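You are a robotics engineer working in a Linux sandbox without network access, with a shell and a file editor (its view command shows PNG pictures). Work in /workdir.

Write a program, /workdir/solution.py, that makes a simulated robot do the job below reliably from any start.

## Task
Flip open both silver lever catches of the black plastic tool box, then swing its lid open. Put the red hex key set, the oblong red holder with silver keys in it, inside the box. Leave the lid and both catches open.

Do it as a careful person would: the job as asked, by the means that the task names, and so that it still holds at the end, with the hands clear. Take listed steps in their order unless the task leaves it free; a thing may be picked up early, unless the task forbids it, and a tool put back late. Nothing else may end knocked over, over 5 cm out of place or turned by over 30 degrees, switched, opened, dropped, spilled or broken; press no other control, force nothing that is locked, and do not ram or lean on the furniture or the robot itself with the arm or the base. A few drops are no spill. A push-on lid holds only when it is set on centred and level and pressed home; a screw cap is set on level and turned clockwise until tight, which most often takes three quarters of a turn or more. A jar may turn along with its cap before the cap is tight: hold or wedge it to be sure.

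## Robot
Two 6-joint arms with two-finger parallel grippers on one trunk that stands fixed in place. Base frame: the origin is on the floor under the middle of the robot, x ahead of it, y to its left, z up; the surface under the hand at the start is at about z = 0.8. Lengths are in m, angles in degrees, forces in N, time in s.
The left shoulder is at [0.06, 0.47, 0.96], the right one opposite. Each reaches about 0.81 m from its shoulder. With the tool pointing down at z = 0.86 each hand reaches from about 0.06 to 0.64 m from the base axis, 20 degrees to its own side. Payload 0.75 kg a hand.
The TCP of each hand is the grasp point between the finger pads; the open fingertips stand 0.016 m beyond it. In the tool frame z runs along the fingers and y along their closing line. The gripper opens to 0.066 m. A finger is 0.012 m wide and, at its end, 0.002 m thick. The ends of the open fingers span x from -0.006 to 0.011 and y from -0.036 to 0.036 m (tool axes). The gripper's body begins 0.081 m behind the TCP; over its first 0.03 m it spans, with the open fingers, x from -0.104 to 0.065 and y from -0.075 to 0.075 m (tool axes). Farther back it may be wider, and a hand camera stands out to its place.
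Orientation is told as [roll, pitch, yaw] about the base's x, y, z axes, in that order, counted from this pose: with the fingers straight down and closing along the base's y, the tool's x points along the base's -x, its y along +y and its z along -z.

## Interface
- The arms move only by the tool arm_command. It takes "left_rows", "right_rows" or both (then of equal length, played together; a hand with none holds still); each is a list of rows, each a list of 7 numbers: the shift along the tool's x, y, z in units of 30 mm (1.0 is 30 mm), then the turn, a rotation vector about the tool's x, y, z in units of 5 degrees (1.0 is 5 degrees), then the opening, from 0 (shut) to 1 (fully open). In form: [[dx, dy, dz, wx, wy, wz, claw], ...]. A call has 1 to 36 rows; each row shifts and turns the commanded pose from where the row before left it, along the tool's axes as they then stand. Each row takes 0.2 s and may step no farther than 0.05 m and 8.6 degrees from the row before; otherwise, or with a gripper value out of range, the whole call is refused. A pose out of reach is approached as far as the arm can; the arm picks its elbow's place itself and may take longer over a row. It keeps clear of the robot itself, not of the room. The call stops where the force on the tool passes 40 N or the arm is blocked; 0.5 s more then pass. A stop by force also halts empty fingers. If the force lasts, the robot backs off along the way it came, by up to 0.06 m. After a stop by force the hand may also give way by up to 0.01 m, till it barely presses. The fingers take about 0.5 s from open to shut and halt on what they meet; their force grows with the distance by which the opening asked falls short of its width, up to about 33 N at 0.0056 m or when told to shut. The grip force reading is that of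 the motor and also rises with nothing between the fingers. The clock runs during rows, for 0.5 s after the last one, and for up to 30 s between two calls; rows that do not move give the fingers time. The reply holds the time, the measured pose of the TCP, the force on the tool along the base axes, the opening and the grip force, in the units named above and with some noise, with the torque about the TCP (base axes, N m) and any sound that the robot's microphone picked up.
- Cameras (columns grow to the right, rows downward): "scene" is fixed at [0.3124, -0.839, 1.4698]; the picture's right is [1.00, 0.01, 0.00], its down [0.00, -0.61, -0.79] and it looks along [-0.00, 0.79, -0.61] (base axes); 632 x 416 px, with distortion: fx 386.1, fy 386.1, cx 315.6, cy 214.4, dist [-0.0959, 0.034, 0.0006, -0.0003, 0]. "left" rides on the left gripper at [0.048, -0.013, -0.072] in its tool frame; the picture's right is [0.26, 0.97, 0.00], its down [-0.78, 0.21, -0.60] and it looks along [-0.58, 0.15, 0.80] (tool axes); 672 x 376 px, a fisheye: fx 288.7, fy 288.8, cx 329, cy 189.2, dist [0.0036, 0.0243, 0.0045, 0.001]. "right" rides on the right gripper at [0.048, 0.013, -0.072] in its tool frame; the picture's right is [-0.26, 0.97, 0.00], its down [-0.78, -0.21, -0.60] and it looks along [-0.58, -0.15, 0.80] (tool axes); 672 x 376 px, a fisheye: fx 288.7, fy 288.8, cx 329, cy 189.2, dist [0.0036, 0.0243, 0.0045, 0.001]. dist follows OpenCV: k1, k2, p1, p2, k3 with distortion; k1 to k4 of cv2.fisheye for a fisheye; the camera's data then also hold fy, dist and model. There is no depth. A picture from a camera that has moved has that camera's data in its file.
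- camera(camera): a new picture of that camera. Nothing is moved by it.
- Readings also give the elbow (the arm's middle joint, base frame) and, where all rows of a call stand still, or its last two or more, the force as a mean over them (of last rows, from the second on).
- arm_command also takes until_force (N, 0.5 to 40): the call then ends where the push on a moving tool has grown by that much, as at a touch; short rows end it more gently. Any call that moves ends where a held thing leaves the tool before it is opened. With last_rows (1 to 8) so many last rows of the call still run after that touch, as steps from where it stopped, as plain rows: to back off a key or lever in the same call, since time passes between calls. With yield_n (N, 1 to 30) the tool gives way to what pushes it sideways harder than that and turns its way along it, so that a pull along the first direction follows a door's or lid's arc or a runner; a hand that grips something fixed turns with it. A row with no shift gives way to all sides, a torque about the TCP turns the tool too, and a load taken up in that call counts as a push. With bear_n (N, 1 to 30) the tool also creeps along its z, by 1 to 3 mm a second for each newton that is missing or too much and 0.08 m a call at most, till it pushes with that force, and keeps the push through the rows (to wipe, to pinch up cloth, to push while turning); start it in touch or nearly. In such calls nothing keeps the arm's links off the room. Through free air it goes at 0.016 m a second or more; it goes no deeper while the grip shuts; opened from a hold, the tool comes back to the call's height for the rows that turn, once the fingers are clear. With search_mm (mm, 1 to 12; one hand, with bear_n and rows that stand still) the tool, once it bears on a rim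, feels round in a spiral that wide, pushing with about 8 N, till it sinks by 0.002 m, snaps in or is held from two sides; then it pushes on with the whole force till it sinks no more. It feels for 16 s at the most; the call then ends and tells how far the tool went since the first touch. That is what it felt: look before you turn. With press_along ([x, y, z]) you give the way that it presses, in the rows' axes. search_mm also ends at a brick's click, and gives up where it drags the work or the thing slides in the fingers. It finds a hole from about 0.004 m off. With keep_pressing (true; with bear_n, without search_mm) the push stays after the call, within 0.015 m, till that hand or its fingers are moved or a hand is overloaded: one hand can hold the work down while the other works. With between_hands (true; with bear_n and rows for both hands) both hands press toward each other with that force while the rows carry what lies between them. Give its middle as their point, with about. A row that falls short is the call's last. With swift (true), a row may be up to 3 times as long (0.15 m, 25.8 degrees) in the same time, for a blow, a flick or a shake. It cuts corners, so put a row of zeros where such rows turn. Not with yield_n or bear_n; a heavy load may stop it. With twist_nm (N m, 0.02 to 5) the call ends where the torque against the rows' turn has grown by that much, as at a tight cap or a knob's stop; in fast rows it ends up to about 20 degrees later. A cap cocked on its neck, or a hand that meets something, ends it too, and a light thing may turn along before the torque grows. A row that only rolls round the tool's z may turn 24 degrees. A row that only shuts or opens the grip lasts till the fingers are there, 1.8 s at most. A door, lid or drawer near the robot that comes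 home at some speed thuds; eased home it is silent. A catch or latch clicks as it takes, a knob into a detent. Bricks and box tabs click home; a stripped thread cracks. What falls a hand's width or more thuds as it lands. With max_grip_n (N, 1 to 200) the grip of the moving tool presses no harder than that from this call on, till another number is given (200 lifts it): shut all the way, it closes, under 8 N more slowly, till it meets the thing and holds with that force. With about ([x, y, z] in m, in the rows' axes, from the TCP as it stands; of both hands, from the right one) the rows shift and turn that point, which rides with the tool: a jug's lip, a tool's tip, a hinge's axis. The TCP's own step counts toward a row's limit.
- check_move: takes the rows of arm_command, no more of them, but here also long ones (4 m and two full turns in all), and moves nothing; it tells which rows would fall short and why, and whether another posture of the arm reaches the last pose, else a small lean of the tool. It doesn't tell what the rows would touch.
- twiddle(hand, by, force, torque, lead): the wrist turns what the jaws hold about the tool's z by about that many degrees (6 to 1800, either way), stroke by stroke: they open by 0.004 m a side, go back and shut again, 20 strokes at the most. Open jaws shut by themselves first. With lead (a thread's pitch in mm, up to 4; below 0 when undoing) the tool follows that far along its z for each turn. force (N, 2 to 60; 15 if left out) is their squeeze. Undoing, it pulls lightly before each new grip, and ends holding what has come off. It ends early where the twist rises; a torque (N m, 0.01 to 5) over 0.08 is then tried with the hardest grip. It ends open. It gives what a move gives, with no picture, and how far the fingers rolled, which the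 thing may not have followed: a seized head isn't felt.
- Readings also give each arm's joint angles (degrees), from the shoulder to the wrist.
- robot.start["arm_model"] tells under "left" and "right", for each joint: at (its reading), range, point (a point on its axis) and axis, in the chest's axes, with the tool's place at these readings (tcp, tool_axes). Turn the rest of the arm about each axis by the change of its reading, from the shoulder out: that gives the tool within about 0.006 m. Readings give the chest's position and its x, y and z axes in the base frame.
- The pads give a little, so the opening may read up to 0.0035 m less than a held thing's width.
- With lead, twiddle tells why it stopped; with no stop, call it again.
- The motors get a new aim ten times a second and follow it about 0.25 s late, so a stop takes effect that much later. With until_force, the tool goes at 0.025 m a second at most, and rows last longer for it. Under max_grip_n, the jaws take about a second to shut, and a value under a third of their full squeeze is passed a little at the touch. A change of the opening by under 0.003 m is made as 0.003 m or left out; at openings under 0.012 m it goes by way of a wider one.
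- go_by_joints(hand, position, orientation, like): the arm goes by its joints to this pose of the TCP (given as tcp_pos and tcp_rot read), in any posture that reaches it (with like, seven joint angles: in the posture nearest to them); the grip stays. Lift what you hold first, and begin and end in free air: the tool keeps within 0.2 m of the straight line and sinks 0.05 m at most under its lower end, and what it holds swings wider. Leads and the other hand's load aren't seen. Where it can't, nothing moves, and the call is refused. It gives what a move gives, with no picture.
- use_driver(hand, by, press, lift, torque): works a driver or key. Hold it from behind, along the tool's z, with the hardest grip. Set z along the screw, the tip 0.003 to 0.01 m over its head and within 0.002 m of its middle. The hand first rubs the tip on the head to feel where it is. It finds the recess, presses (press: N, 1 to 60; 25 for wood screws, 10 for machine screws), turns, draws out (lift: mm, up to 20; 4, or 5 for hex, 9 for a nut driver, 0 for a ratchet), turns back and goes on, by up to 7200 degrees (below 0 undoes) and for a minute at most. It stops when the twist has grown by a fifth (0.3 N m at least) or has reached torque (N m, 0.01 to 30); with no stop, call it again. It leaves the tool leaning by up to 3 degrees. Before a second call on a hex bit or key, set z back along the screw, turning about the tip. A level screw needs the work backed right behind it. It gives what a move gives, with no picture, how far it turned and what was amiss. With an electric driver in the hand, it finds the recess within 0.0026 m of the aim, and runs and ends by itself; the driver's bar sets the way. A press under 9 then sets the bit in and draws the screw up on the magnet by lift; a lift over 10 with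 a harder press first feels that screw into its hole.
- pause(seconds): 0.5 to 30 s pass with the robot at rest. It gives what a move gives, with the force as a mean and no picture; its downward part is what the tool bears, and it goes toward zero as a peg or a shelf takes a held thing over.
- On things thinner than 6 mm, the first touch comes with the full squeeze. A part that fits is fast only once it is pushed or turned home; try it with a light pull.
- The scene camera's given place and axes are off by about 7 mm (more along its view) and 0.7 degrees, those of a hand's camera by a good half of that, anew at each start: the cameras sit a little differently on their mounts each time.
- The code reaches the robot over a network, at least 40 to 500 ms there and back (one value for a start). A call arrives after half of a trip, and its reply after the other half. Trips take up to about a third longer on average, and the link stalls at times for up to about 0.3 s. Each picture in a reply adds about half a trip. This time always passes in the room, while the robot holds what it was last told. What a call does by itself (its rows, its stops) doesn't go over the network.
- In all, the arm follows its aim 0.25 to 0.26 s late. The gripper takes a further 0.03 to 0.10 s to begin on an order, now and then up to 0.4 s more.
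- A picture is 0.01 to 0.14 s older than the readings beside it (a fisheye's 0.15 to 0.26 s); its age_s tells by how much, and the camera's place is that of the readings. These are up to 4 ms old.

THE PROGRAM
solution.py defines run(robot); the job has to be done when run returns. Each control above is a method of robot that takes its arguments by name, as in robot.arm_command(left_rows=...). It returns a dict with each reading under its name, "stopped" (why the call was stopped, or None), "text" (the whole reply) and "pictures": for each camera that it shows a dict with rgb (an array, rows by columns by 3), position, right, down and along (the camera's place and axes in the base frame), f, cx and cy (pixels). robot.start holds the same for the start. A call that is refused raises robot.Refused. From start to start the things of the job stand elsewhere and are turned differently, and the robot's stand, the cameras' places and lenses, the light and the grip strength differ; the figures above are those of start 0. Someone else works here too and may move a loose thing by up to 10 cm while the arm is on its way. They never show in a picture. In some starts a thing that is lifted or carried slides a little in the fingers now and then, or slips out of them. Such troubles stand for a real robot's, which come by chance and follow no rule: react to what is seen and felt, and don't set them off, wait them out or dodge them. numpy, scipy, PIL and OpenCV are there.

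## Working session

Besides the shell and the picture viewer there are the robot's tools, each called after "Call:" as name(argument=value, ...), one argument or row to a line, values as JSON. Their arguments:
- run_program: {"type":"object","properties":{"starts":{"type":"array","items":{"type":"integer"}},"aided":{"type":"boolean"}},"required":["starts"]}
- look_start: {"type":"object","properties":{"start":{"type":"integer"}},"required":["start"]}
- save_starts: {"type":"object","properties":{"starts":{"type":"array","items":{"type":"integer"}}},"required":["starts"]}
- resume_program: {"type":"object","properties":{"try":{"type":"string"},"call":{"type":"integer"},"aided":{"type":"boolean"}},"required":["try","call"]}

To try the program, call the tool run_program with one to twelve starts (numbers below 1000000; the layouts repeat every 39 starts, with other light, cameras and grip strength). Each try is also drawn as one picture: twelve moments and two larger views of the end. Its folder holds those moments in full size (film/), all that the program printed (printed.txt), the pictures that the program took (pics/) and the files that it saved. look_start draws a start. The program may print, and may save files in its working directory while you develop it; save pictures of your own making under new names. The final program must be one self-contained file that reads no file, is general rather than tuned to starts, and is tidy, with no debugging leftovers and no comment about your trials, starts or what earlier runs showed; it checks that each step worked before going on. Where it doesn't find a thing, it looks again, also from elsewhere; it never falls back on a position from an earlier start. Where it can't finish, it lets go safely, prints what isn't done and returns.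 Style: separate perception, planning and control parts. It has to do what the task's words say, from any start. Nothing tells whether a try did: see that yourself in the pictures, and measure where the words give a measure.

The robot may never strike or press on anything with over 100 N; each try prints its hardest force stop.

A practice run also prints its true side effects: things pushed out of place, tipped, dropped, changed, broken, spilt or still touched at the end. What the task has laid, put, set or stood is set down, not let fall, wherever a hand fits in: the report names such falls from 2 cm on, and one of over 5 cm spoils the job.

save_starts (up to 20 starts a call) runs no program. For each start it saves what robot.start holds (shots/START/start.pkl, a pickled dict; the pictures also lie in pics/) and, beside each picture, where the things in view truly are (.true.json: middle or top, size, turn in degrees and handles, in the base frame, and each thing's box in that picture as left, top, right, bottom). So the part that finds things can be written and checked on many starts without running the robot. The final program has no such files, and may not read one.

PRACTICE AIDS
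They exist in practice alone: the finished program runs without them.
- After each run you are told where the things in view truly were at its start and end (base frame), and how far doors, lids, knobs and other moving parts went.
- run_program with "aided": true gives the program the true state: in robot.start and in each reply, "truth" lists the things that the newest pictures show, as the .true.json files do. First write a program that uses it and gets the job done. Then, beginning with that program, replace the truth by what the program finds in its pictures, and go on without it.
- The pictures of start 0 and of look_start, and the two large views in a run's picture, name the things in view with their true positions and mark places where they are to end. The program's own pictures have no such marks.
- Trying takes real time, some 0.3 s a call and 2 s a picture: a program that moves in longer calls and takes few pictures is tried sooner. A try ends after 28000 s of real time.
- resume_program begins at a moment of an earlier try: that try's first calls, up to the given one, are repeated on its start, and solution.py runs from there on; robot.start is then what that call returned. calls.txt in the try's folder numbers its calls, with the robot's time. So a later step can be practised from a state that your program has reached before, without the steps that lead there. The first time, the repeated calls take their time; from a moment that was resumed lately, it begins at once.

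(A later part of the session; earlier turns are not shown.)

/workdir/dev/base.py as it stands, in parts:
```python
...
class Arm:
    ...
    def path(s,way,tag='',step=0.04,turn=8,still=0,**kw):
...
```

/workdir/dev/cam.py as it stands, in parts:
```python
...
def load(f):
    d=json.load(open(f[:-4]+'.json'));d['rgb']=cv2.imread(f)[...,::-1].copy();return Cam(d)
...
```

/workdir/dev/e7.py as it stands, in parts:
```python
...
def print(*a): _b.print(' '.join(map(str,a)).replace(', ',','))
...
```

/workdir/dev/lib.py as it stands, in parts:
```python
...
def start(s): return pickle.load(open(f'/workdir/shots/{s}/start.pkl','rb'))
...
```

Call:
run_program(
  starts=[112,113,114,115,116,117,118,119,120,121,122,123],
)

```text
start 112: the program ran to its end; ended at 224 s after 138 calls; force stops 0; side effects: none; picture: runs/029_start112/film.png
truly, at the start (base frame, m): left tool box catch middle [0.378, 0.045, 0.865], turned to 0.0 degrees (shut 0.0, open 80.0); right tool box catch middle [0.378, -0.145, 0.865], turned to 0.0 degrees (shut 0.0, open 80.0); tool box lid middle [0.448, -0.05, 0.9], turned to -0.0 degrees (shut 0.0, open 105.0); hex key set middle [0.333, -0.35, 0.814], turned 104.0 degrees; tool box middle [0.45, -0.05, 0.837], turned -90.0 degrees; spoke middle [0.617, 0.029, 0.802], turned 4.0 degrees
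truly, at the end (base frame, m): left tool box catch middle [0.366, 0.048, 0.84], turned to 80.0 degrees (shut 0.0, open 80.0); right tool box catch middle [0.364, -0.142, 0.84], turned to 80.0 degrees (shut 0.0, open 80.0); tool box lid middle [0.567, -0.049, 0.926], turned to 105.0 degrees (shut 0.0, open 105.0); hex key set middle [0.457, -0.124, 0.818], turned 88.0 degrees; tool box middle [0.457, -0.048, 0.837], turned -91.0 degrees; shop rag middle [0.625, 0.452, 0.801], its own corners [[0.521, 0.494, 0.801], [0.522, 0.494, 0.803], [0.721, 0.503, 0.802], [0.72, 0.506, 0.801]], 52% lying open
truly, parts that move: left tool box catch turns from 0 (shut) to 80 (open) degrees: 0 at the start, 0 to 80 on the way, 80 at the end; right tool box catch turns from 0 (shut) to 80 (open) degrees: 0 at the start, 0 to 80 on the way, 80 at the end; tool box lid turns from 0 (shut) to 105 (open) degrees: -0 at the start, -0 to 105 on the way, 105 at the end; kitchen scale tare button slides from 0 (shut) to 2 (open) mm: -0 at the start, -0 to -0 on the way, -0 at the end
Step: open the right catch
Step: open the left catch
Step: open the lid
Step: put the hex key set in the box
The job is done.

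start 113: the program ran to its end; ended at 230 s after 137 calls; force stops 0; side effects: none; picture: runs/029_start113/film.png
truly, at the start (base frame, m): left tool box catch middle [0.378, 0.045, 0.865], turned to 0.0 degrees (shut 0.0, open 80.0); right tool box catch middle [0.378, -0.145, 0.865], turned to 0.0 degrees (shut 0.0, open 80.0); tool box lid middle [0.448, -0.05, 0.9], turned to -0.0 degrees (shut 0.0, open 105.0); hex key set middle [0.468, -0.332, 0.814], turned 101.0 degrees; tool box middle [0.45, -0.05, 0.837], turned -90.0 degrees; spoke middle [0.548, 0.044, 0.802], turned 176.0 degrees; spoke middle [0.562, 0.034, 0.802], turned 4.0 degrees; spoke nipple middle [0.568, -0.414, 0.803], turned 151.0 degrees; spoke middle [0.576, 0.035, 0.802], turned 177.0 degrees; spoke middle [0.589, 0.018, 0.802], turned 4.0 degrees; spoke middle [0.604, 0.047, 0.802], turned 5.0 degrees
truly, at the end (base frame, m): left tool box catch middle [0.366, 0.047, 0.84], turned to 80.0 degrees (shut 0.0, open 80.0); right tool box catch middle [0.366, -0.143, 0.84], turned to 80.0 degrees (shut 0.0, open 80.0); tool box lid middle [0.568, -0.048, 0.926], turned to 105.0 degrees (shut 0.0, open 105.0); hex key set middle [0.46, -0.121, 0.818], turned -91.0 degrees; tool box top [0.458, -0.048, 0.804], turned -90.0 degrees; tool box middle [0.457, -0.048, 0.837], turned -90.0 degrees; shop rag middle [0.625, 0.452, 0.801], its own corners [[0.521, 0.494, 0.801], [0.522, 0.494, 0.803], [0.721, 0.503, 0.802], [0.72, 0.506, 0.801]], 52% lying open
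truly, parts that move: left tool box catch turns from 0 (shut) to 80 (open) degrees: 0 at the start, 0 to 80 on the way, 80 at the end; right tool box catch turns from 0 (shut) to 80 (open) degrees: 0 at the start, 0 to 80 on the way, 80 at the end; tool box lid turns from 0 (shut) to 105 (open) degrees: -0 at the start, -0 to 105 on the way, 105 at the end; kitchen scale tare button slides from 0 (shut) to 2 (open) mm: -0 at the start, -0 to -0 on the way, -0 at the end
Step: open the right catch
Step: open the left catch
Step: open the lid
Step: put the hex key set in the box
The job is done.

start 114: the program ran to its end; ended at 265 s after 137 calls; force stops 0; side effects: none; picture: runs/029_start114/film.png
truly, at the start (base frame, m): left tool box catch middle [0.378, 0.045, 0.865], turned to 0.0 degrees (shut 0.0, open 80.0); right tool box catch middle [0.378, -0.145, 0.865], turned to 0.0 degrees (shut 0.0, open 80.0); tool box lid middle [0.448, -0.05, 0.9], turned to -0.0 degrees (shut 0.0, open 105.0); hex key set middle [0.451, -0.358, 0.814], turned -173.0 degrees; tool box middle [0.45, -0.05, 0.837], turned -90.0 degrees; spoke middle [0.548, 0.044, 0.802], turned 176.0 degrees; spoke middle [0.562, 0.034, 0.802], turned 4.0 degrees; spoke nipple middle [0.583, -0.261, 0.803], turned 31.0 degrees; spoke nipple middle [0.569, -0.307, 0.803], turned -105.0 degrees; spoke middle [0.576, 0.035, 0.802], turned 177.0 degrees; spoke middle [0.589, 0.018, 0.802], turned 4.0 degrees; spoke middle [0.604, 0.047, 0.802], turned 5.0 degrees
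truly, at the end (base frame, m): left tool box catch middle [0.366, 0.047, 0.84], turned to 80.0 degrees (shut 0.0, open 80.0); right tool box catch middle [0.366, -0.143, 0.84], turned to 80.0 degrees (shut 0.0, open 80.0); tool box lid middle [0.568, -0.048, 0.926], turned to 105.0 degrees (shut 0.0, open 105.0); hex key set middle [0.458, -0.127, 0.818], turned -91.0 degrees; tool box top [0.458, -0.048, 0.804], turned -90.0 degrees; spoke nipple middle [0.569, -0.307, 0.803], turned -105.0 degrees; spoke nipple middle [0.568, -0.414, 0.803], turned 151.0 degrees; spoke nipple middle [0.585, -0.359, 0.803], turned -64.0 degrees; spoke nipple middle [0.583, -0.261, 0.803], turned 31.0 degrees; tool box middle [0.457, -0.048, 0.837], turned -90.0 degrees; spoke nipple middle [0.635, -0.357, 0.803], turned 144.0 degrees; spoke nipple middle [0.636, -0.314, 0.803], turned -91.0 degrees; spoke nipple middle [0.634, -0.397, 0.803], turned -28.0 degrees; spoke nipple middle [0.64, -0.263, 0.803], turned -95.0 degrees; shop rag middle [0.625, 0.452, 0.801], its own corners [[0.521, 0.494, 0.801], [0.522, 0.494, 0.803], [0.721, 0.503, 0.802], [0.72, 0.506, 0.801]], 52% lying open
truly, parts that move: left tool box catch turns from 0 (shut) to 80 (open) degrees: 0 at the start, 0 to 80 on the way, 80 at the end; right tool box catch turns from 0 (shut) to 80 (open) degrees: 0 at the start, 0 to 80 on the way, 80 at the end; tool box lid turns from 0 (shut) to 105 (open) degrees: -0 at the start, -0 to 105 on the way, 105 at the end
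Step: open the right catch
Step: open the left catch
Step: open the lid
Step: put the hex key set in the box
The job is done.

start 115: the program ran to its end; ended at 269 s after 140 calls; force stops 0; side effects: none; picture: runs/029_start115/film.png
truly, at the start (base frame, m): left tool box catch middle [0.428, 0.045, 0.865], turned to 0.0 degrees (shut 0.0, open 80.0); right tool box catch middle [0.428, -0.145, 0.865], turned to 0.0 degrees (shut 0.0, open 80.0); tool box lid middle [0.498, -0.05, 0.9], turned to -0.0 degrees (shut 0.0, open 105.0); hex key set middle [0.456, -0.399, 0.814], turned 76.0 degrees; tool box middle [0.5, -0.05, 0.837], turned -90.0 degrees; spoke middle [0.598, 0.044, 0.802], turned 176.0 degrees; spoke middle [0.612, 0.034, 0.802], turned 4.0 degrees
truly, at the end (base frame, m): left tool box catch middle [0.412, 0.047, 0.84], turned to 80.0 degrees (shut 0.0, open 80.0); right tool box catch middle [0.409, -0.143, 0.84], turned to 80.0 degrees (shut 0.0, open 80.0); tool box lid middle [0.612, -0.05, 0.926], turned to 105.0 degrees (shut 0.0, open 105.0); hex key set middle [0.505, -0.126, 0.818], turned 88.0 degrees; tool box top [0.502, -0.049, 0.804], turned -91.0 degrees; spoke nipple middle [0.618, -0.414, 0.803], turned 151.0 degrees; tool box middle [0.502, -0.049, 0.837], turned -91.0 degrees
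truly, parts that move: left tool box catch turns from 0 (shut) to 80 (open) degrees: 0 at the start, 0 to 80 on the way, 80 at the end; right tool box catch turns from 0 (shut) to 80 (open) degrees: 0 at the start, 0 to 80 on the way, 80 at the end; tool box lid turns from 0 (shut) to 105 (open) degrees: -0 at the start, -0 to 105 on the way, 105 at the end; kitchen scale tare button slides from 0 (shut) to 2 (open) mm: -0 at the start, -0 to -0 on the way, -0 at the end
Step: open the right catch
Step: open the left catch
Step: open the lid
Step: put the hex key set in the box
The job is done.

start 116: the program ran to its end; ended at 287 s after 138 calls; force stops 0; side effects: none; picture: runs/029_start116/film.png
truly, at the start (base frame, m): left tool box catch middle [0.378, 0.045, 0.865], turned to 0.0 degrees (shut 0.0, open 80.0); right tool box catch middle [0.378, -0.145, 0.865], turned to 0.0 degrees (shut 0.0, open 80.0); tool box lid middle [0.448, -0.05, 0.9], turned to -0.0 degrees (shut 0.0, open 105.0); hex key set middle [0.478, -0.426, 0.814], turned 83.0 degrees; tool box middle [0.45, -0.05, 0.837], turned -90.0 degrees; spoke middle [0.548, 0.044, 0.802], turned 176.0 degrees; spoke middle [0.562, 0.034, 0.802], turned 4.0 degrees; spoke middle [0.576, 0.035, 0.802], turned 177.0 degrees; spoke middle [0.589, 0.018, 0.802], turned 4.0 degrees; spoke middle [0.604, 0.047, 0.802], turned 5.0 degrees
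truly, at the end (base frame, m): left tool box catch middle [0.369, 0.049, 0.84], turned to 80.0 degrees (shut 0.0, open 80.0); right tool box catch middle [0.367, -0.141, 0.84], turned to 80.0 degrees (shut 0.0, open 80.0); tool box lid middle [0.57, -0.049, 0.926], turned to 105.0 degrees (shut 0.0, open 105.0); hex key set middle [0.458, -0.121, 0.818], turned 88.0 degrees; tool box middle [0.459, -0.047, 0.837], turned -91.0 degrees; shop rag middle [0.625, 0.452, 0.801], its own corners [[0.521, 0.494, 0.801], [0.522, 0.494, 0.803], [0.721, 0.503, 0.802], [0.72, 0.506, 0.801]], 52% lying open
truly, parts that move: left tool box catch turns from 0 (shut) to 80 (open) degrees: 0 at the start, 0 to 80 on the way, 80 at the end; right tool box catch turns from 0 (shut) to 80 (open) degrees: 0 at the start, 0 to 80 on the way, 80 at the end; tool box lid turns from 0 (shut) to 105 (open) degrees: -0 at the start, -0 to 105 on the way, 105 at the end; kitchen scale tare button slides from 0 (shut) to 2 (open) mm: -0 at the start, -0 to -0 on the way, -0 at the end
Step: open the right catch
Step: open the left catch
Step: open the lid
Step: put the hex key set in the box
The job is done.

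start 117: the program ran to its end; ended at 243 s after 141 calls; force stops 0; side effects: none; picture: runs/029_start117/film.png
truly, at the start (base frame, m): left tool box catch middle [0.378, 0.045, 0.865], turned to 0.0 degrees (shut 0.0, open 80.0); right tool box catch middle [0.378, -0.145, 0.865], turned to 0.0 degrees (shut 0.0, open 80.0); tool box lid middle [0.448, -0.05, 0.9], turned to -0.0 degrees (shut 0.0, open 105.0); hex key set middle [0.427, -0.404, 0.814], turned 84.0 degrees; tool box middle [0.45, -0.05, 0.837], turned -90.0 degrees; spoke middle [0.576, 0.035, 0.802], turned 177.0 degrees; spoke middle [0.589, 0.018, 0.802], turned 4.0 degrees; spoke middle [0.604, 0.047, 0.802], turned 5.0 degrees
truly, at the end (base frame, m): left tool box catch middle [0.367, 0.043, 0.84], turned to 80.0 degrees (shut 0.0, open 80.0); right tool box catch middle [0.366, -0.147, 0.84], turned to 80.0 degrees (shut 0.0, open 80.0); tool box lid middle [0.568, -0.052, 0.926], turned to 105.0 degrees (shut 0.0, open 105.0); hex key set middle [0.461, -0.125, 0.818], turned 88.0 degrees; tool box top [0.458, -0.052, 0.804], turned -90.0 degrees; tool box middle [0.458, -0.052, 0.837], turned -90.0 degrees; shop rag middle [0.625, 0.452, 0.801], its own corners [[0.521, 0.494, 0.801], [0.522, 0.494, 0.803], [0.721, 0.503, 0.802], [0.72, 0.506, 0.801]], 52% lying open
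truly, parts that move: left tool box catch turns from 0 (shut) to 80 (open) degrees: 0 at the start, 0 to 80 on the way, 80 at the end; right tool box catch turns from 0 (shut) to 80 (open) degrees: 0 at the start, 0 to 80 on the way, 80 at the end; tool box lid turns from 0 (shut) to 105 (open) degrees: -0 at the start, -0 to 105 on the way, 105 at the end; kitchen scale tare button slides from 0 (shut) to 2 (open) mm: -0 at the start, -0 to -0 on the way, -0 at the end
Step: open the right catch
Step: open the left catch
Step: open the lid
Step: put the hex key set in the box
The job is done.

start 118: the program ran to its end; ended at 229 s after 139 calls; force stops 0; side effects: none; picture: runs/029_start118/film.png
truly, at the start (base frame, m): left tool box catch middle [0.378, 0.045, 0.865], turned to 0.0 degrees (shut 0.0, open 80.0); right tool box catch middle [0.378, -0.145, 0.865], turned to 0.0 degrees (shut 0.0, open 80.0); tool box lid middle [0.448, -0.05, 0.9], turned to -0.0 degrees (shut 0.0, open 105.0); hex key set middle [0.446, -0.425, 0.814], turned 24.0 degrees; tool box middle [0.45, -0.05, 0.837], turned -90.0 degrees; spoke nipple middle [0.582, -0.22, 0.803], turned -136.0 degrees; spoke middle [0.548, 0.044, 0.802], turned 176.0 degrees; spoke nipple middle [0.61, -0.211, 0.803], turned -116.0 degrees; spoke middle [0.562, 0.034, 0.802], turned 4.0 degrees; spoke middle [0.576, 0.035, 0.802], turned 177.0 degrees; spoke middle [0.589, 0.018, 0.802], turned 4.0 degrees; spoke nipple middle [0.636, -0.314, 0.803], turned -91.0 degrees
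truly, at the end (base frame, m): left tool box catch middle [0.368, 0.047, 0.84], turned to 80.0 degrees (shut 0.0, open 80.0); right tool box catch middle [0.366, -0.143, 0.84], turned to 80.0 degrees (shut 0.0, open 80.0); tool box lid middle [0.569, -0.05, 0.926], turned to 105.0 degrees (shut 0.0, open 105.0); hex key set middle [0.459, -0.123, 0.818], turned 87.0 degrees; tool box top [0.459, -0.049, 0.804], turned -90.0 degrees; tool box middle [0.458, -0.049, 0.837], turned -90.0 degrees
truly, parts that move: left tool box catch turns from 0 (shut) to 80 (open) degrees: 0 at the start, 0 to 80 on the way, 80 at the end; right tool box catch turns from 0 (shut) to 80 (open) degrees: 0 at the start, 0 to 80 on the way, 80 at the end; tool box lid turns from 0 (shut) to 105 (open) degrees: -0 at the start, -0 to 105 on the way, 105 at the end; kitchen scale tare button slides from 0 (shut) to 2 (open) mm: -0 at the start, -0 to -0 on the way, -0 at the end
Step: open the right catch
Step: open the left catch
Step: open the lid
Step: put the hex key set in the box
The job is done.

start 119: the program ran to its end; ended at 228 s after 137 calls; force stops 0; side effects: none; picture: runs/029_start119/film.png
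truly, at the start (base frame, m): left tool box catch middle [0.328, 0.045, 0.865], turned to 0.0 degrees (shut 0.0, open 80.0); right tool box catch middle [0.328, -0.145, 0.865], turned to 0.0 degrees (shut 0.0, open 80.0); tool box lid middle [0.398, -0.05, 0.9], turned to -0.0 degrees (shut 0.0, open 105.0); hex key set middle [0.387, -0.392, 0.814], turned -79.0 degrees; shop rag middle [0.575, 0.452, 0.801], its own corners [[0.471, 0.494, 0.801], [0.472, 0.494, 0.803], [0.671, 0.503, 0.802], [0.67, 0.506, 0.801]], 52% lying open; tool box middle [0.4, -0.05, 0.837], turned -90.0 degrees; spoke nipple middle [0.617, -0.22, 0.803], turned 144.0 degrees; bottle cap middle [0.76, 0.38, 0.888], turned -90.0 degrees; rim tape middle [0.73, 0.51, 0.816], turned -90.0 degrees
truly, at the end (base frame, m): left tool box catch middle [0.316, 0.044, 0.84], turned to 80.0 degrees (shut 0.0, open 80.0); right tool box catch middle [0.318, -0.146, 0.84], turned to 80.0 degrees (shut 0.0, open 80.0); tool box lid middle [0.519, -0.049, 0.926], turned to 105.0 degrees (shut 0.0, open 105.0); hex key set middle [0.409, -0.124, 0.818], turned -91.0 degrees; tool box top [0.409, -0.05, 0.804], turned -89.0 degrees; tool box middle [0.408, -0.05, 0.837], turned -89.0 degrees; shop rag middle [0.575, 0.452, 0.801], its own corners [[0.471, 0.494, 0.801], [0.472, 0.494, 0.803], [0.671, 0.503, 0.802], [0.67, 0.506, 0.801]], 52% lying open; spoke middle [0.498, 0.044, 0.802], turned 176.0 degrees; spoke key middle [0.583, -0.532, 0.804], turned 30.0 degrees; kitchen scale tare button middle [0.395, -0.724, 0.879], slid to -0.0 (shut 0.0, open 0.002); spoke middle [0.512, 0.034, 0.802], turned 4.0 degrees
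truly, parts that move: left tool box catch turns from 0 (shut) to 80 (open) degrees: 0 at the start, 0 to 80 on the way, 80 at the end; right tool box catch turns from 0 (shut) to 80 (open) degrees: 0 at the start, 0 to 80 on the way, 80 at the end; tool box lid turns from 0 (shut) to 105 (open) degrees: -0 at the start, -0 to 105 on the way, 105 at the end; kitchen scale tare button slides from 0 (shut) to 2 (open) mm: -0 at the start, -0 to -0 on the way, -0 at the end
Step: open the right catch
Step: open the left catch
Step: open the lid
Step: put the hex key set in the box
The job is done.

start 120: the program ran to its end; ended at 236 s after 136 calls; force stops 0; side effects: none; picture: runs/029_start120/film.png
truly, at the start (base frame, m): left tool box catch middle [0.378, 0.045, 0.865], turned to 0.0 degrees (shut 0.0, open 80.0); right tool box catch middle [0.378, -0.145, 0.865], turned to 0.0 degrees (shut 0.0, open 80.0); tool box lid middle [0.448, -0.05, 0.9], turned to -0.0 degrees (shut 0.0, open 105.0); hex key set middle [0.316, -0.371, 0.814], turned -67.0 degrees; tool box middle [0.45, -0.05, 0.837], turned -90.0 degrees; spoke nipple middle [0.569, -0.307, 0.803], turned -105.0 degrees; spoke nipple middle [0.582, -0.22, 0.803], turned -136.0 degrees; spoke middle [0.548, 0.044, 0.802], turned 176.0 degrees; spoke nipple middle [0.61, -0.211, 0.803], turned -116.0 degrees; spoke middle [0.562, 0.034, 0.802], turned 4.0 degrees; spoke nipple middle [0.568, -0.414, 0.803], turned 151.0 degrees; spoke middle [0.576, 0.035, 0.802], turned 177.0 degrees; spoke nipple middle [0.64, -0.263, 0.803], turned -95.0 degrees; spoke middle [0.589, 0.018, 0.802], turned 4.0 degrees; spoke middle [0.604, 0.047, 0.802], turned 5.0 degrees
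truly, at the end (base frame, m): left tool box catch middle [0.36, 0.045, 0.84], turned to 80.0 degrees (shut 0.0, open 80.0); right tool box catch middle [0.363, -0.145, 0.84], turned to 80.0 degrees (shut 0.0, open 80.0); tool box lid middle [0.564, -0.046, 0.926], turned to 105.0 degrees (shut 0.0, open 105.0); hex key set middle [0.456, -0.122, 0.818], turned -89.0 degrees; tool box top [0.454, -0.048, 0.804], turned -89.0 degrees; tool box middle [0.453, -0.048, 0.837], turned -89.0 degrees; spoke nipple middle [0.64, -0.263, 0.803], turned -95.0 degrees
truly, parts that move: left tool box catch turns from 0 (shut) to 80 (open) degrees: 0 at the start, 0 to 80 on the way, 80 at the end; right tool box catch turns from 0 (shut) to 80 (open) degrees: 0 at the start, 0 to 80 on the way, 80 at the end; tool box lid turns from 0 (shut) to 105 (open) degrees: -0 at the start, -0 to 105 on the way, 105 at the end; kitchen scale tare button slides from 0 (shut) to 2 (open) mm: -0 at the start, -0 to -0 on the way, -0 at the end
Step: open the right catch
Step: open the left catch
Step: open the lid
Step: put the hex key set in the box
The job is done.

start 121: the program ran to its end; ended at 233 s after 136 calls; force stops 0; side effects: none; picture: runs/029_start121/film.png
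truly, at the start (base frame, m): left tool box catch middle [0.328, 0.045, 0.865], turned to 0.0 degrees (shut 0.0, open 80.0); right tool box catch middle [0.328, -0.145, 0.865], turned to 0.0 degrees (shut 0.0, open 80.0); tool box lid middle [0.398, -0.05, 0.9], turned to -0.0 degrees (shut 0.0, open 105.0); hex key set middle [0.379, -0.465, 0.814], turned 4.0 degrees; tool box middle [0.4, -0.05, 0.837], turned -90.0 degrees; spoke middle [0.554, 0.047, 0.802], turned 5.0 degrees; spoke middle [0.567, 0.029, 0.802], turned 4.0 degrees; spoke middle [0.581, 0.036, 0.802], turned 177.0 degrees; spoke middle [0.595, 0.028, 0.802], turned 177.0 degrees
truly, at the end (base frame, m): left tool box catch middle [0.317, 0.048, 0.84], turned to 80.0 degrees (shut 0.0, open 80.0); right tool box catch middle [0.316, -0.142, 0.84], turned to 80.0 degrees (shut 0.0, open 80.0); tool box lid middle [0.518, -0.048, 0.926], turned to 105.0 degrees (shut 0.0, open 105.0); hex key set middle [0.406, -0.126, 0.818], turned 88.0 degrees; tool box top [0.408, -0.048, 0.804], turned -90.0 degrees; tool box middle [0.408, -0.048, 0.837], turned -90.0 degrees; shop rag middle [0.575, 0.452, 0.801], its own corners [[0.471, 0.494, 0.801], [0.472, 0.494, 0.803], [0.671, 0.503, 0.802], [0.67, 0.506, 0.801]], 52% lying open; spoke key middle [0.583, -0.532, 0.804], turned 30.0 degrees; spoke middle [0.498, 0.044, 0.802], turned 176.0 degrees; kitchen scale tare button middle [0.395, -0.724, 0.879], slid to -0.0 (shut 0.0, open 0.002)
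truly, parts that move: left tool box catch turns from 0 (shut) to 80 (open) degrees: 0 at the start, 0 to 80 on the way, 80 at the end; right tool box catch turns from 0 (shut) to 80 (open) degrees: 0 at the start, 0 to 80 on the way, 80 at the end; tool box lid turns from 0 (shut) to 105 (open) degrees: -0 at the start, -0 to 105 on the way, 105 at the end; kitchen scale tare button slides from 0 (shut) to 2 (open) mm: -0 at the start, -0 to -0 on the way, -0 at the end
Step: open the right catch
Step: open the left catch
Step: open the lid
Step: put the hex key set in the box
The job is done.

start 122: the program ran to its end; ended at 327 s after 177 calls; force stops 0; side effects: none; picture: runs/029_start122/film.png
truly, at the start (base frame, m): left tool box catch middle [0.378, 0.045, 0.865], turned to 0.0 degrees (shut 0.0, open 80.0); right tool box catch middle [0.378, -0.145, 0.865], turned to 0.0 degrees (shut 0.0, open 80.0); tool box lid middle [0.448, -0.05, 0.9], turned to -0.0 degrees (shut 0.0, open 105.0); hex key set middle [0.396, -0.413, 0.814], turned -120.0 degrees; tool box middle [0.45, -0.05, 0.837], turned -90.0 degrees; spoke middle [0.548, 0.044, 0.802], turned 176.0 degrees; spoke middle [0.562, 0.034, 0.802], turned 4.0 degrees; spoke middle [0.576, 0.035, 0.802], turned 177.0 degrees; spoke middle [0.589, 0.018, 0.802], turned 4.0 degrees; spoke middle [0.604, 0.047, 0.802], turned 5.0 degrees
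truly, at the end (base frame, m): left tool box catch middle [0.365, 0.047, 0.84], turned to 80.0 degrees (shut 0.0, open 80.0); right tool box catch middle [0.365, -0.143, 0.84], turned to 80.0 degrees (shut 0.0, open 80.0); tool box lid middle [0.567, -0.049, 0.926], turned to 105.0 degrees (shut 0.0, open 105.0); hex key set middle [0.458, -0.129, 0.818], turned -90.0 degrees; tool box top [0.457, -0.048, 0.804], turned -90.0 degrees; spoke nipple middle [0.568, -0.414, 0.803], turned 151.0 degrees; spoke nipple middle [0.585, -0.359, 0.803], turned -64.0 degrees; tool box middle [0.457, -0.048, 0.837], turned -90.0 degrees; shop rag middle [0.625, 0.452, 0.801], its own corners [[0.521, 0.494, 0.801], [0.522, 0.494, 0.803], [0.721, 0.503, 0.802], [0.72, 0.505, 0.801]], 52% lying open
truly, parts that move: left tool box catch turns from 0 (shut) to 80 (open) degrees: 0 at the start, 0 to 80 on the way, 80 at the end; right tool box catch turns from 0 (shut) to 80 (open) degrees: 0 at the start, 0 to 80 on the way, 80 at the end; tool box lid turns from 0 (shut) to 105 (open) degrees: -0 at the start, -0 to 105 on the way, 105 at the end; kitchen scale tare button slides from 0 (shut) to 2 (open) mm: -0 at the start, -0 to -0 on the way, -0 at the end
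Step: open the right catch
Step: open the left catch
Step: open the lid
Step: open the right catch
Step: put the hex key set in the box
Setback: stopped in row 8 (right hand): the held thing left the tool; the commanded pose is now the measured one
Step: put the hex key set in the box
The job is done.

start 123: the program ran to its end; ended at 254 s after 135 calls; force stops 0; side effects: none; picture: runs/029_start123/film.png
truly, at the start (base frame, m): left tool box catch middle [0.328, 0.045, 0.865], turned to 0.0 degrees (shut 0.0, open 80.0); right tool box catch middle [0.328, -0.145, 0.865], turned to 0.0 degrees (shut 0.0, open 80.0); tool box lid middle [0.398, -0.05, 0.9], turned to -0.0 degrees (shut 0.0, open 105.0); hex key set middle [0.341, -0.462, 0.814], turned -28.0 degrees; shop rag middle [0.575, 0.452, 0.801], its own corners [[0.471, 0.494, 0.801], [0.472, 0.494, 0.803], [0.671, 0.503, 0.802], [0.67, 0.506, 0.801]], 52% lying open; tool box middle [0.4, -0.05, 0.837], turned -90.0 degrees; spoke nipple middle [0.617, -0.22, 0.803], turned 144.0 degrees; bottle cap middle [0.76, 0.38, 0.888], turned -90.0 degrees; rim tape middle [0.73, 0.51, 0.816], turned -90.0 degrees
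truly, at the end (base frame, m): left tool box catch middle [0.316, 0.05, 0.84], turned to 80.0 degrees (shut 0.0, open 80.0); right tool box catch middle [0.314, -0.14, 0.84], turned to 80.0 degrees (shut 0.0, open 80.0); tool box lid middle [0.517, -0.047, 0.926], turned to 105.0 degrees (shut 0.0, open 105.0); hex key set middle [0.405, -0.121, 0.818], turned 88.0 degrees; tool box top [0.407, -0.046, 0.804], turned -90.0 degrees; tool box middle [0.406, -0.046, 0.837], turned -90.0 degrees; shop rag middle [0.575, 0.452, 0.801], its own corners [[0.471, 0.494, 0.801], [0.472, 0.494, 0.803], [0.671, 0.503, 0.802], [0.67, 0.506, 0.801]], 52% lying open; spoke key middle [0.583, -0.532, 0.804], turned 30.0 degrees; spoke middle [0.498, 0.044, 0.802], turned 176.0 degrees; kitchen scale tare button middle [0.395, -0.724, 0.879], slid to -0.0 (shut 0.0, open 0.002); spoke middle [0.512, 0.034, 0.802], turned 4.0 degrees
truly, parts that move: left tool box catch turns from 0 (shut) to 80 (open) degrees: 0 at the start, 0 to 80 on the way, 80 at the end; right tool box catch turns from 0 (shut) to 80 (open) degrees: 0 at the start, 0 to 80 on the way, 80 at the end; tool box lid turns from 0 (shut) to 105 (open) degrees: -0 at the start, -0 to 105 on the way, 105 at the end; kitchen scale tare button slides from 0 (shut) to 2 (open) mm: -0 at the start, -0 to -0 on the way, -0 at the end
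Step: open the right catch
Step: open the left catch
Step: open the lid
Step: put the hex key set in the box
The job is done.
```

```bash
cd /workdir; ls runs/029_start122/pics | grep png | tr '\n' ' '; echo; grep -n "camera\|go_by" runs/029_start122/calls.txt | cut -d: -f2 | tr '\n' ';'; cat dev/mont.py | head -40
```

```text
000_left.png 000_right.png 000_scene.png 005_left.png 008_right.png 011_scene.png 013_right.png 017_left.png 027_right.png 030_right.png 032_right.png 057_right.png 065_left.png 067_left.png 070_left.png 094_right.png 096_right.png 099_right.png 130_right.png 133_right.png 134_right.png 138_left.png 142_right.png 158_right.png 161_right.png 162_right.png 164_right.png 166_right.png 168_right.png 179_right.png 181_right.png 182_right.png 184_right.png 187_right.png 189_right.png 194_right.png 196_right.png 208_right.png 210_right.png 211_right.png 
4 6.5 s camera;7 10.1 s camera;9 11.8 s camera;11 16.0 s camera;14 23.6 s camera;15 29.3 s go_by_joints;22 39.3 s camera;24 41.7 s camera;26 44.0 s camera;39 70.0 s go_by_joints;45 81.0 s camera;46 88.4 s go_by_joints;51 96.0 s camera;53 98.4 s camera;55 100.7 s camera;68 127.0 s go_by_joints;74 137.1 s camera;76 143.4 s camera;78 145.8 s camera;106 180.5 s camera;108 188.4 s camera;109 188.9 s camera;112 195.6 s camera;113 203.2 s go_by_joints;115 205.3 s camera;125 224.4 s go_by_joints;129 230.7 s camera;131 238.3 s camera;132 238.8 s camera;134 242.8 s camera;136 247.3 s camera;138 249.8 s camera;147 265.7 s camera;149 273.6 s camera;150 274.1 s camera;152 278.1 s camera;154 282.1 s camera;156 284.7 s camera;161 292.7 s camera;163 296.6 s camera;173 314.6 s camera;175 322.4 s camera;176 323.0 s camera;import sys,cv2,numpy as np,os
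# mont.py out cols scale gamma files...
o,cols,sc,g=sys.argv[1],int(sys.argv[2]),float(sys.argv[3]),float(sys.argv[4])
ims=[]
for f in sys.argv[5:]:
    im=cv2.imread(f); im=(255*(im/255.)**g).astype('uint8')
    c=np.zeros((416,672,3),'uint8') if any('scene' in x or 'film' in x for x in sys.argv[5:]) else np.zeros((376,672,3),'uint8')
    if im.shape[0]>c.shape[0] or im.shape[1]>672:
        k=min(c.shape[0]/im.shape[0],672/im.shape[1]); im=cv2.resize(im,None,fx=k,fy=k,interpolation=cv2.INTER_AREA)[:c.shape[0],:672]
    c[:im.shape[0],:im.shape[1]]=im
    c=cv2.resize(c,None,fx=sc,fy=sc,interpolation=cv2.INTER_AREA if sc<1 else cv2.INTER_CUBIC)
    p=f.split('/');cv2.putText(c,(p[-3].split('start')[-1]+' ' if len(p)>2 else '')+p[-1][:-4],(5,16),0,0.55,(0,255,255),2); ims.append(c)
while len(ims)%cols: ims.append(ims[0]*0)
cv2.imwrite(o,np.vstack([np.hstack(ims[i:i+cols]) for i in range(0,len(ims),cols)]))
```

View /workdir/runs/029_start122/film.png

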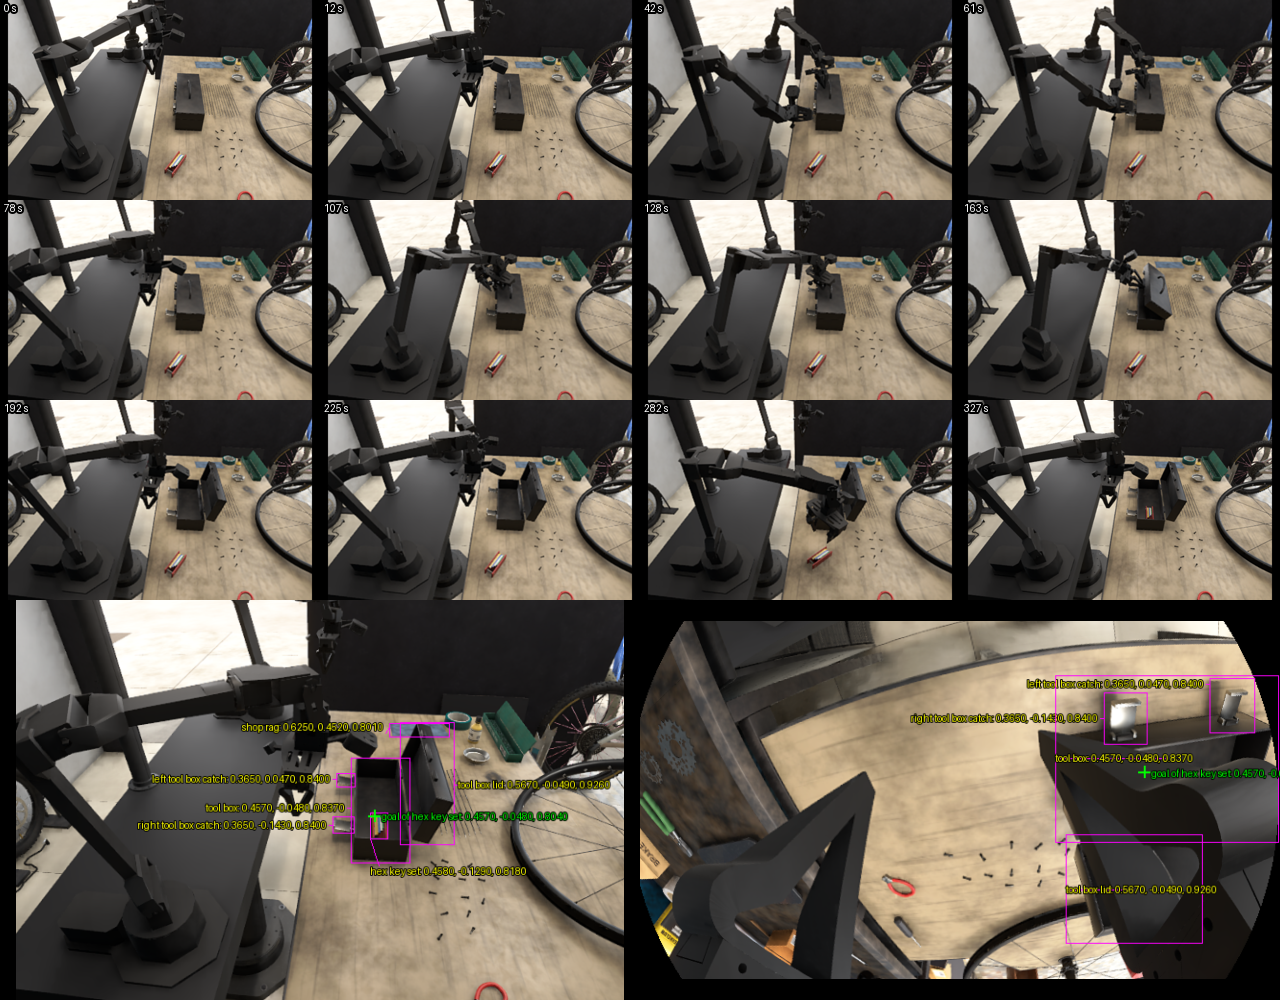

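```bash
cd /workdir; rm -f view/a.png; P=runs/029_start122/pics; python3 dev/mont.py view/a.png 2 1.0 0.8 $P/094_right.png $P/130_right.png $P/142_right.png $P/158_right.png; cat dev/v1.py | head -60; cat dev/lib.py | head -60
```

```text
from lib import *
import sys
ims=[]
for a in sys.argv[1:]:
  run,ks=a.split(':');L=looks(run)
  for k in map(int,ks.split(',')):
    e=L[k];m=box_model(**{n:round(a) for n,a in e['tang'].items()})
    f=fit_box(e['view'],m,e['box'],e['pose'].p,2,.008);v=replace(e['view'],pose=f.pose)
    ims.append(label(paint(v,m.outline(f.pose.p),sc=1)[::-1,::-1].copy(),f"{e['id']} {e['step'][:12]} {f.quality:.2f} {f.support:.0f}"))
sheet(ims,2 if len(ims)<5 else 3,'../view/a.png')
import glob,json,pickle,cv2,numpy as np,time
exec(''.join(open(f).read() for f in sorted(glob.glob('/workdir/src/[a-e]_*.py'))),globals())
def start(s): return pickle.load(open(f'/workdir/shots/{s}/start.pkl','rb'))
def truth(s):
    t={}
    for c in ['left','right','scene']:
        for x in json.load(open(f'/workdir/shots/{s}/pics/000_{c}.true.json'))['things']: t[x['name']]=x
    return t
def loadpic(f):
    d=json.load(open(f[:-4]+'.json'));d['rgb']=cv2.imread(f)[...,::-1].copy();return d
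def paint(view,outline=None,sc=1,g=.6,im=None):
    if im is None:
        im=(255*(view.rgb[...,::-1]/255.)**g).astype('uint8');im[view.clear<.5]//=2
        im=cv2.resize(im,None,fx=sc,fy=sc,interpolation=cv2.INTER_CUBIC)
    if outline is not None:
        o=outline.visible_in(view)
        for u,s in zip(view.pixels(o.points),o.looks): cv2.circle(im,np.int32(((u+.5)*sc-.5)*16),16,{1:(0,255,0),-1:(0,0,255),0:(255,255,0),2:(0,255,255)}[s],-1,cv2.LINE_AA,4)
    return im
def sheet(ims,cols,f,sc=1):
    h=max(i.shape[0] for i in ims);w=max(i.shape[1] for i in ims);out=np.zeros((h*((len(ims)+cols-1)//cols),w*cols,3),'uint8')
    for k,i in enumerate(ims): out[k//cols*h:][:i.shape[0],k%cols*w:k%cols*w+i.shape[1]]=i
    cv2.imwrite(f,cv2.resize(out,None,fx=sc,fy=sc,interpolation=cv2.INTER_AREA))
def label(im,t): cv2.putText(im,t,(5,18),0,.6,(0,255,255),2);return im
def looks(run):
    r,s=(str(run)+'.*').split('.')[:2];f=glob.glob(f'/workdir/runs/{int(r):03d}_start{s}/looks.pkl')[0];L=pickle.load(open(f,'rb'))
    for k,e in enumerate(L):
        e['id']=f'{run}.{k}';e['pic']['rgb']=cv2.imdecode(e['pic']['rgb'],1)
        for n in('pose','read','mount','given','box'): e[n]=e[n] and Pose(*e[n])
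        v=View.of(e['pic']);e['view']=replace(v,pose=e['pose']@e['mount'],clear=clear_of_fingers(v,e['mount'],e['gap'],e['step'].startswith('lay_')))
        T=e['truth']
        if 'tool box' in T:
            b=T['tool box'];e['tbox']=Pose.upright(*b['centre'][:2],.8,b['yaw']+90)
            e['tang']={n:T[k]['now'] if k in T else 0 for n,k in(('lid','tool box lid'),('right','right tool box catch'),('left','left tool box catch'))}
    return L
def cmds(run):
    r,s=(str(run)+'.*').split('.')[:2];return pickle.load(open(glob.glob(f'/workdir/runs/{int(r):03d}_start{s}/cmds.pkl')[0],'rb'))
```

View /workdir/view/a.png

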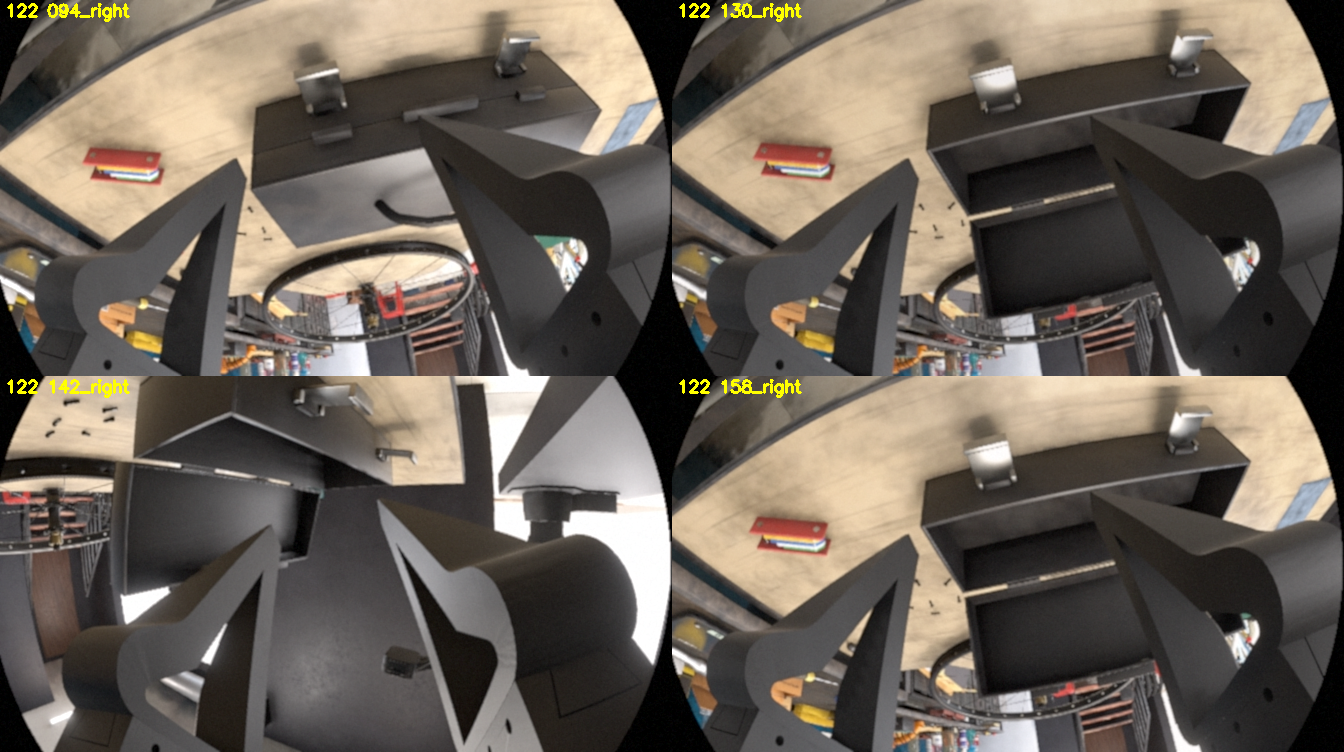

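```bash
cd /workdir/dev; cat > c1.py <<'EOF'
# catch readings on survey pictures of unaided runs
from lib import *
import sys,re,os
from concurrent.futures import ProcessPoolExecutor
def surveys(run):
    out=[]
    pics=sorted(glob.glob(run+'/pics/*_right.png'))
    nominal=None
    # nominal mount from first picture: tool pose unknown, use given geometry
    for f in pics:
        d=json.load(open(f[:-4]+'.json'))
        out.append((f,d))
    return out
if __name__=='__main__':
    for f,d in surveys(sys.argv[1])[:40]:
        print(os.path.basename(f),np.round(d['position'],3),np.round(d['along'],2),[k for k in d if k not in('position','along','right','down','f','fy','cx','cy','dist','model')])
EOF
python3 c1.py ../runs/029_start122 | head -30; python3 - <<'EOF'
import pickle
s=pickle.load(open('/workdir/shots/0/start.pkl','rb'));print(s.keys())
EOF
ls ../runs | wc -l; ls ../runs/*/looks.pkl | wc -l; cat dbg.py | head -80
```

```text
000_right.png [ 0.245 -0.184  1.184] [ 0.57 -0.16 -0.8 ] ['age_s']
008_right.png [ 0.338 -0.346  1.107] [ 0.27 -0.15 -0.95] ['age_s']
013_right.png [ 0.226 -0.119  1.056] [ 0.79 -0.17 -0.58] ['age_s']
027_right.png [ 0.287 -0.333  0.938] [0.47 0.87 0.13] ['age_s']
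030_right.png [ 0.313 -0.295  0.891] [0.49 0.87 0.09] ['age_s']
032_right.png [ 0.334 -0.272  0.876] [0.49 0.87 0.06] ['age_s']
057_right.png [ 0.224 -0.144  1.057] [ 0.76 -0.09 -0.64] ['age_s']
094_right.png [ 0.226 -0.142  1.054] [ 0.76 -0.09 -0.64] ['age_s']
096_right.png [ 0.238 -0.05   0.911] [ 0.99 -0.15  0.01] ['age_s']
099_right.png [ 0.275 -0.055  0.864] [ 0.98 -0.2   0.03] ['age_s']
130_right.png [ 0.231 -0.143  1.058] [ 0.76 -0.09 -0.65] ['age_s']
133_right.png [ 0.434 -0.262  1.079] [ 0.06  0.44 -0.89] ['age_s']
134_right.png [ 0.434 -0.262  1.08 ] [ 0.06  0.44 -0.89] ['age_s']
142_right.png [ 0.298 -0.335  0.942] [0.51 0.85 0.15] ['age_s']
158_right.png [ 0.234 -0.139  1.056] [ 0.76 -0.09 -0.65] ['age_s']
161_right.png [ 0.435 -0.262  1.08 ] [ 0.06  0.44 -0.89] ['age_s']
162_right.png [ 0.435 -0.262  1.081] [ 0.06  0.44 -0.89] ['age_s']
164_right.png [ 0.346 -0.357  1.132] [ 0.13 -0.1  -0.99] ['age_s']
166_right.png [ 0.368 -0.461  1.028] [ 0.35  0.5  -0.79] ['age_s']
168_right.png [ 0.364 -0.462  0.95 ] [ 0.37  0.49 -0.79] ['age_s']
179_right.png [ 0.238 -0.142  1.06 ] [ 0.74 -0.09 -0.66] ['age_s']
181_right.png [ 0.433 -0.262  1.088] [ 0.08  0.45 -0.89] ['age_s']
182_right.png [ 0.433 -0.262  1.088] [ 0.08  0.45 -0.89] ['age_s']
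184_right.png [ 0.343 -0.357  1.137] [ 0.15 -0.1  -0.98] ['age_s']
187_right.png [ 0.371 -0.418  1.037] [ 0.47  0.37 -0.8 ] ['age_s']
189_right.png [ 0.367 -0.416  0.95 ] [ 0.48  0.36 -0.8 ] ['age_s']
194_right.png [ 0.395 -0.344  1.008] [ 0.5   0.18 -0.85] ['age_s']
196_right.png [ 0.454 -0.177  1.001] [ 0.1   0.64 -0.76] ['age_s']
208_right.png [ 0.228 -0.14   1.059] [ 0.78 -0.11 -0.62] ['age_s']
210_right.png [ 0.434 -0.262  1.088] [ 0.08  0.45 -0.89] ['age_s']
dict_keys(['stopped', 'text', 'time', 'left_tcp_pos', 'left_tcp_rot', 'left_contact_force', 'left_ft_torque', 'left_finger_gap', 'left_finger_force', 'left_joint angles', 'left_elbow', 'right_tcp_pos', 'right_tcp_rot', 'right_contact_force', 'right_ft_torque', 'right_finger_gap', 'right_finger_force', 'right_joint angles', 'right_elbow', 'chest position', 'chest axes', 'pictures', 'arm_model'])
79
45


import pickle as _pk, builtins as _b, atexit as _ae
import traceback as _tb
_CMD=[];_LOG=[];_T={}
def _p(*a): _b.print(' '.join(map(str,a)).replace(', ',','))
def _rpy(R): return Rotation.from_matrix(R@np.diag([-1.,1,-1])).as_euler('xyz',degrees=True).round().astype(int).tolist()
def mm(v): return (np.asarray(v)*1000).round().astype(int).tolist()
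def _note(r):
    for x in r.get('truth',[]) or []:
        if ('size' in x and 'centre' in x) or 'now' in x: _T[x['name']]=x
def state():
    T=_T;s=''
    for k,n in(('right tool box catch','R'),('left tool box catch','L'),('tool box lid','lid')):
        if k in T: s+=f" {n}={T[k]['now']:.0f}"
    for k,n in(('tool box','box'),('hex key set','hex')):
        if k in T: s+=f" {n}={mm(T[k]['centre'])},{T[k]['yaw']:.0f}"
    return s
_cmd=Rig.move
def _command(self,mover,aim,control,**a):
    h=mover.name
    try: _cmd(self,mover,aim,control,**a)
    except Refusal as e: _p('REFUSED',e);raise
    finally:
        r=self.readings;_note(r);_CMD.append(dict(hand=h,aim=(aim.p,aim.R),r={k:v for k,v in r.items() if k not in('pictures','truth','text','arm_model')},truth=dict(_T),by=[f.name for f in _tb.extract_stack()[-7:-1]]))
        extra=[l for l in r['text'].split('\n') if not l.startswith(('chest','time','stopped','stops so')) and not any(k in l.split(':')[0] for k in('tcp_','_force','mean force','torque','finger_','joint','elbow'))]
        _p(f" [{r['time']} {h[0]}{len(a.get(h+'_rows',[]))}] p={mm(_LK[0].box.inverse()(self.hands[h].pose(FINGERTIP+(SIDE[h]*PRY_GAP/2*Y if self.hands[h].wrist_is_up else 0))))} lag={mm(aim.p-r[h+'_tcp_pos'])} F={np.round(r[h+'_contact_force']).astype(int).tolist()} g={r[h+'_finger_gap']*1000:.1f}"+state(),*['!!'+e[:130] for e in extra],*([np.round(r[h+'_joint angles']).astype(int).tolist()] if 'hand' in a else []))
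Rig.move=_command
def _view(self,camera):
    r=self.robot.camera(camera=camera);_note(r);v=View.of(r['pictures'][camera]);self.last=r['pictures'][camera];return v
Rig.view=_view
_hv=Hand.view
import sys as _sys
def _hview(self):
    v=_hv(self);f=_sys._getframe(1);lk=_LK[0]
    _LOG.append(dict(pic={k:x for k,x in self.rig.last.items()},hand=self.name,pose=(self.pose.p,self.pose.R),read=(self.reading.p,self.reading.R),mount=(self.mount.p,self.mount.R),given=(self.given_mount.p,self.given_mount.R),gap=self.gap,truth=dict(_T),box=(lk.box.p,lk.box.R),q=self._read('joint angles'),angles=dict(lk.angles),
        by=f.f_code.co_name,step=f.f_back.f_code.co_name,doubt=(f.f_locals.get('degrees'),f.f_locals.get('metres')),time=self.rig.readings['time']))
    return v
Hand.view=_hview
_LK=[None];_li=Lookout.__init__
def _linit(self,rig): _li(self,rig);_LK[0]=self;_note(rig.robot.start)
Lookout.__init__=_linit
_ti=Lookout._take_in
def _take(self,hand,fit):
    was=self.box.inverse()@hand.pose;_ti(self,hand,fit);ch=was.change_to(self.box.inverse()@hand.pose)
    _p('look',len(_LOG)-1,_LOG[-1]['step'],hand.name[0],round(fit.quality,2),round(fit.support),'box',mm(self.box.p[:2]),round(self.box.yaw,1),'moved',mm(ch[3:]),np.degrees(ch[:3]).round(1).tolist(),'local',mm(hand.local_error[3:]),np.degrees(hand.local_error[:3]).round().astype(int).tolist())
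Lookout._take_in=_take
_sv=Lookout.survey
def _survey(self,hand):
    v=_sv(self,hand);_p('survey',self.angles,'true',state());return v
Lookout.survey=_survey
_fm=fit_mount
def fit_mount(v,n):
    f=_fm(v,n);_p('mount',mm(f.pose.p-n.p),round(f.quality,2));return f
_fk=find_keys
def find_keys(v,fl):
    k=_fk(v,fl);_p('keys',len(_LOG)-1,k and(mm(k.pose.p),round(k.pose.yaw),round(k.misfit*1000,1),round(k.share_seen,2)));return k
_cg=choose_grasp
def choose_grasp(*a):
    g=_cg(*a);_p(g);return g
_run=run
def run(robot):
    try: _run(robot)
    finally:
        for e in _LOG: e['pic']['rgb']=cv2.imencode('.png',np.asarray(e['pic']['rgb']))[1]
        _pk.dump(_LOG,open('looks.pkl','wb'));_pk.dump((_CMD,robot.start['arm_model']),open('cmds.pkl','wb'));_b.print(' '*3000)
```

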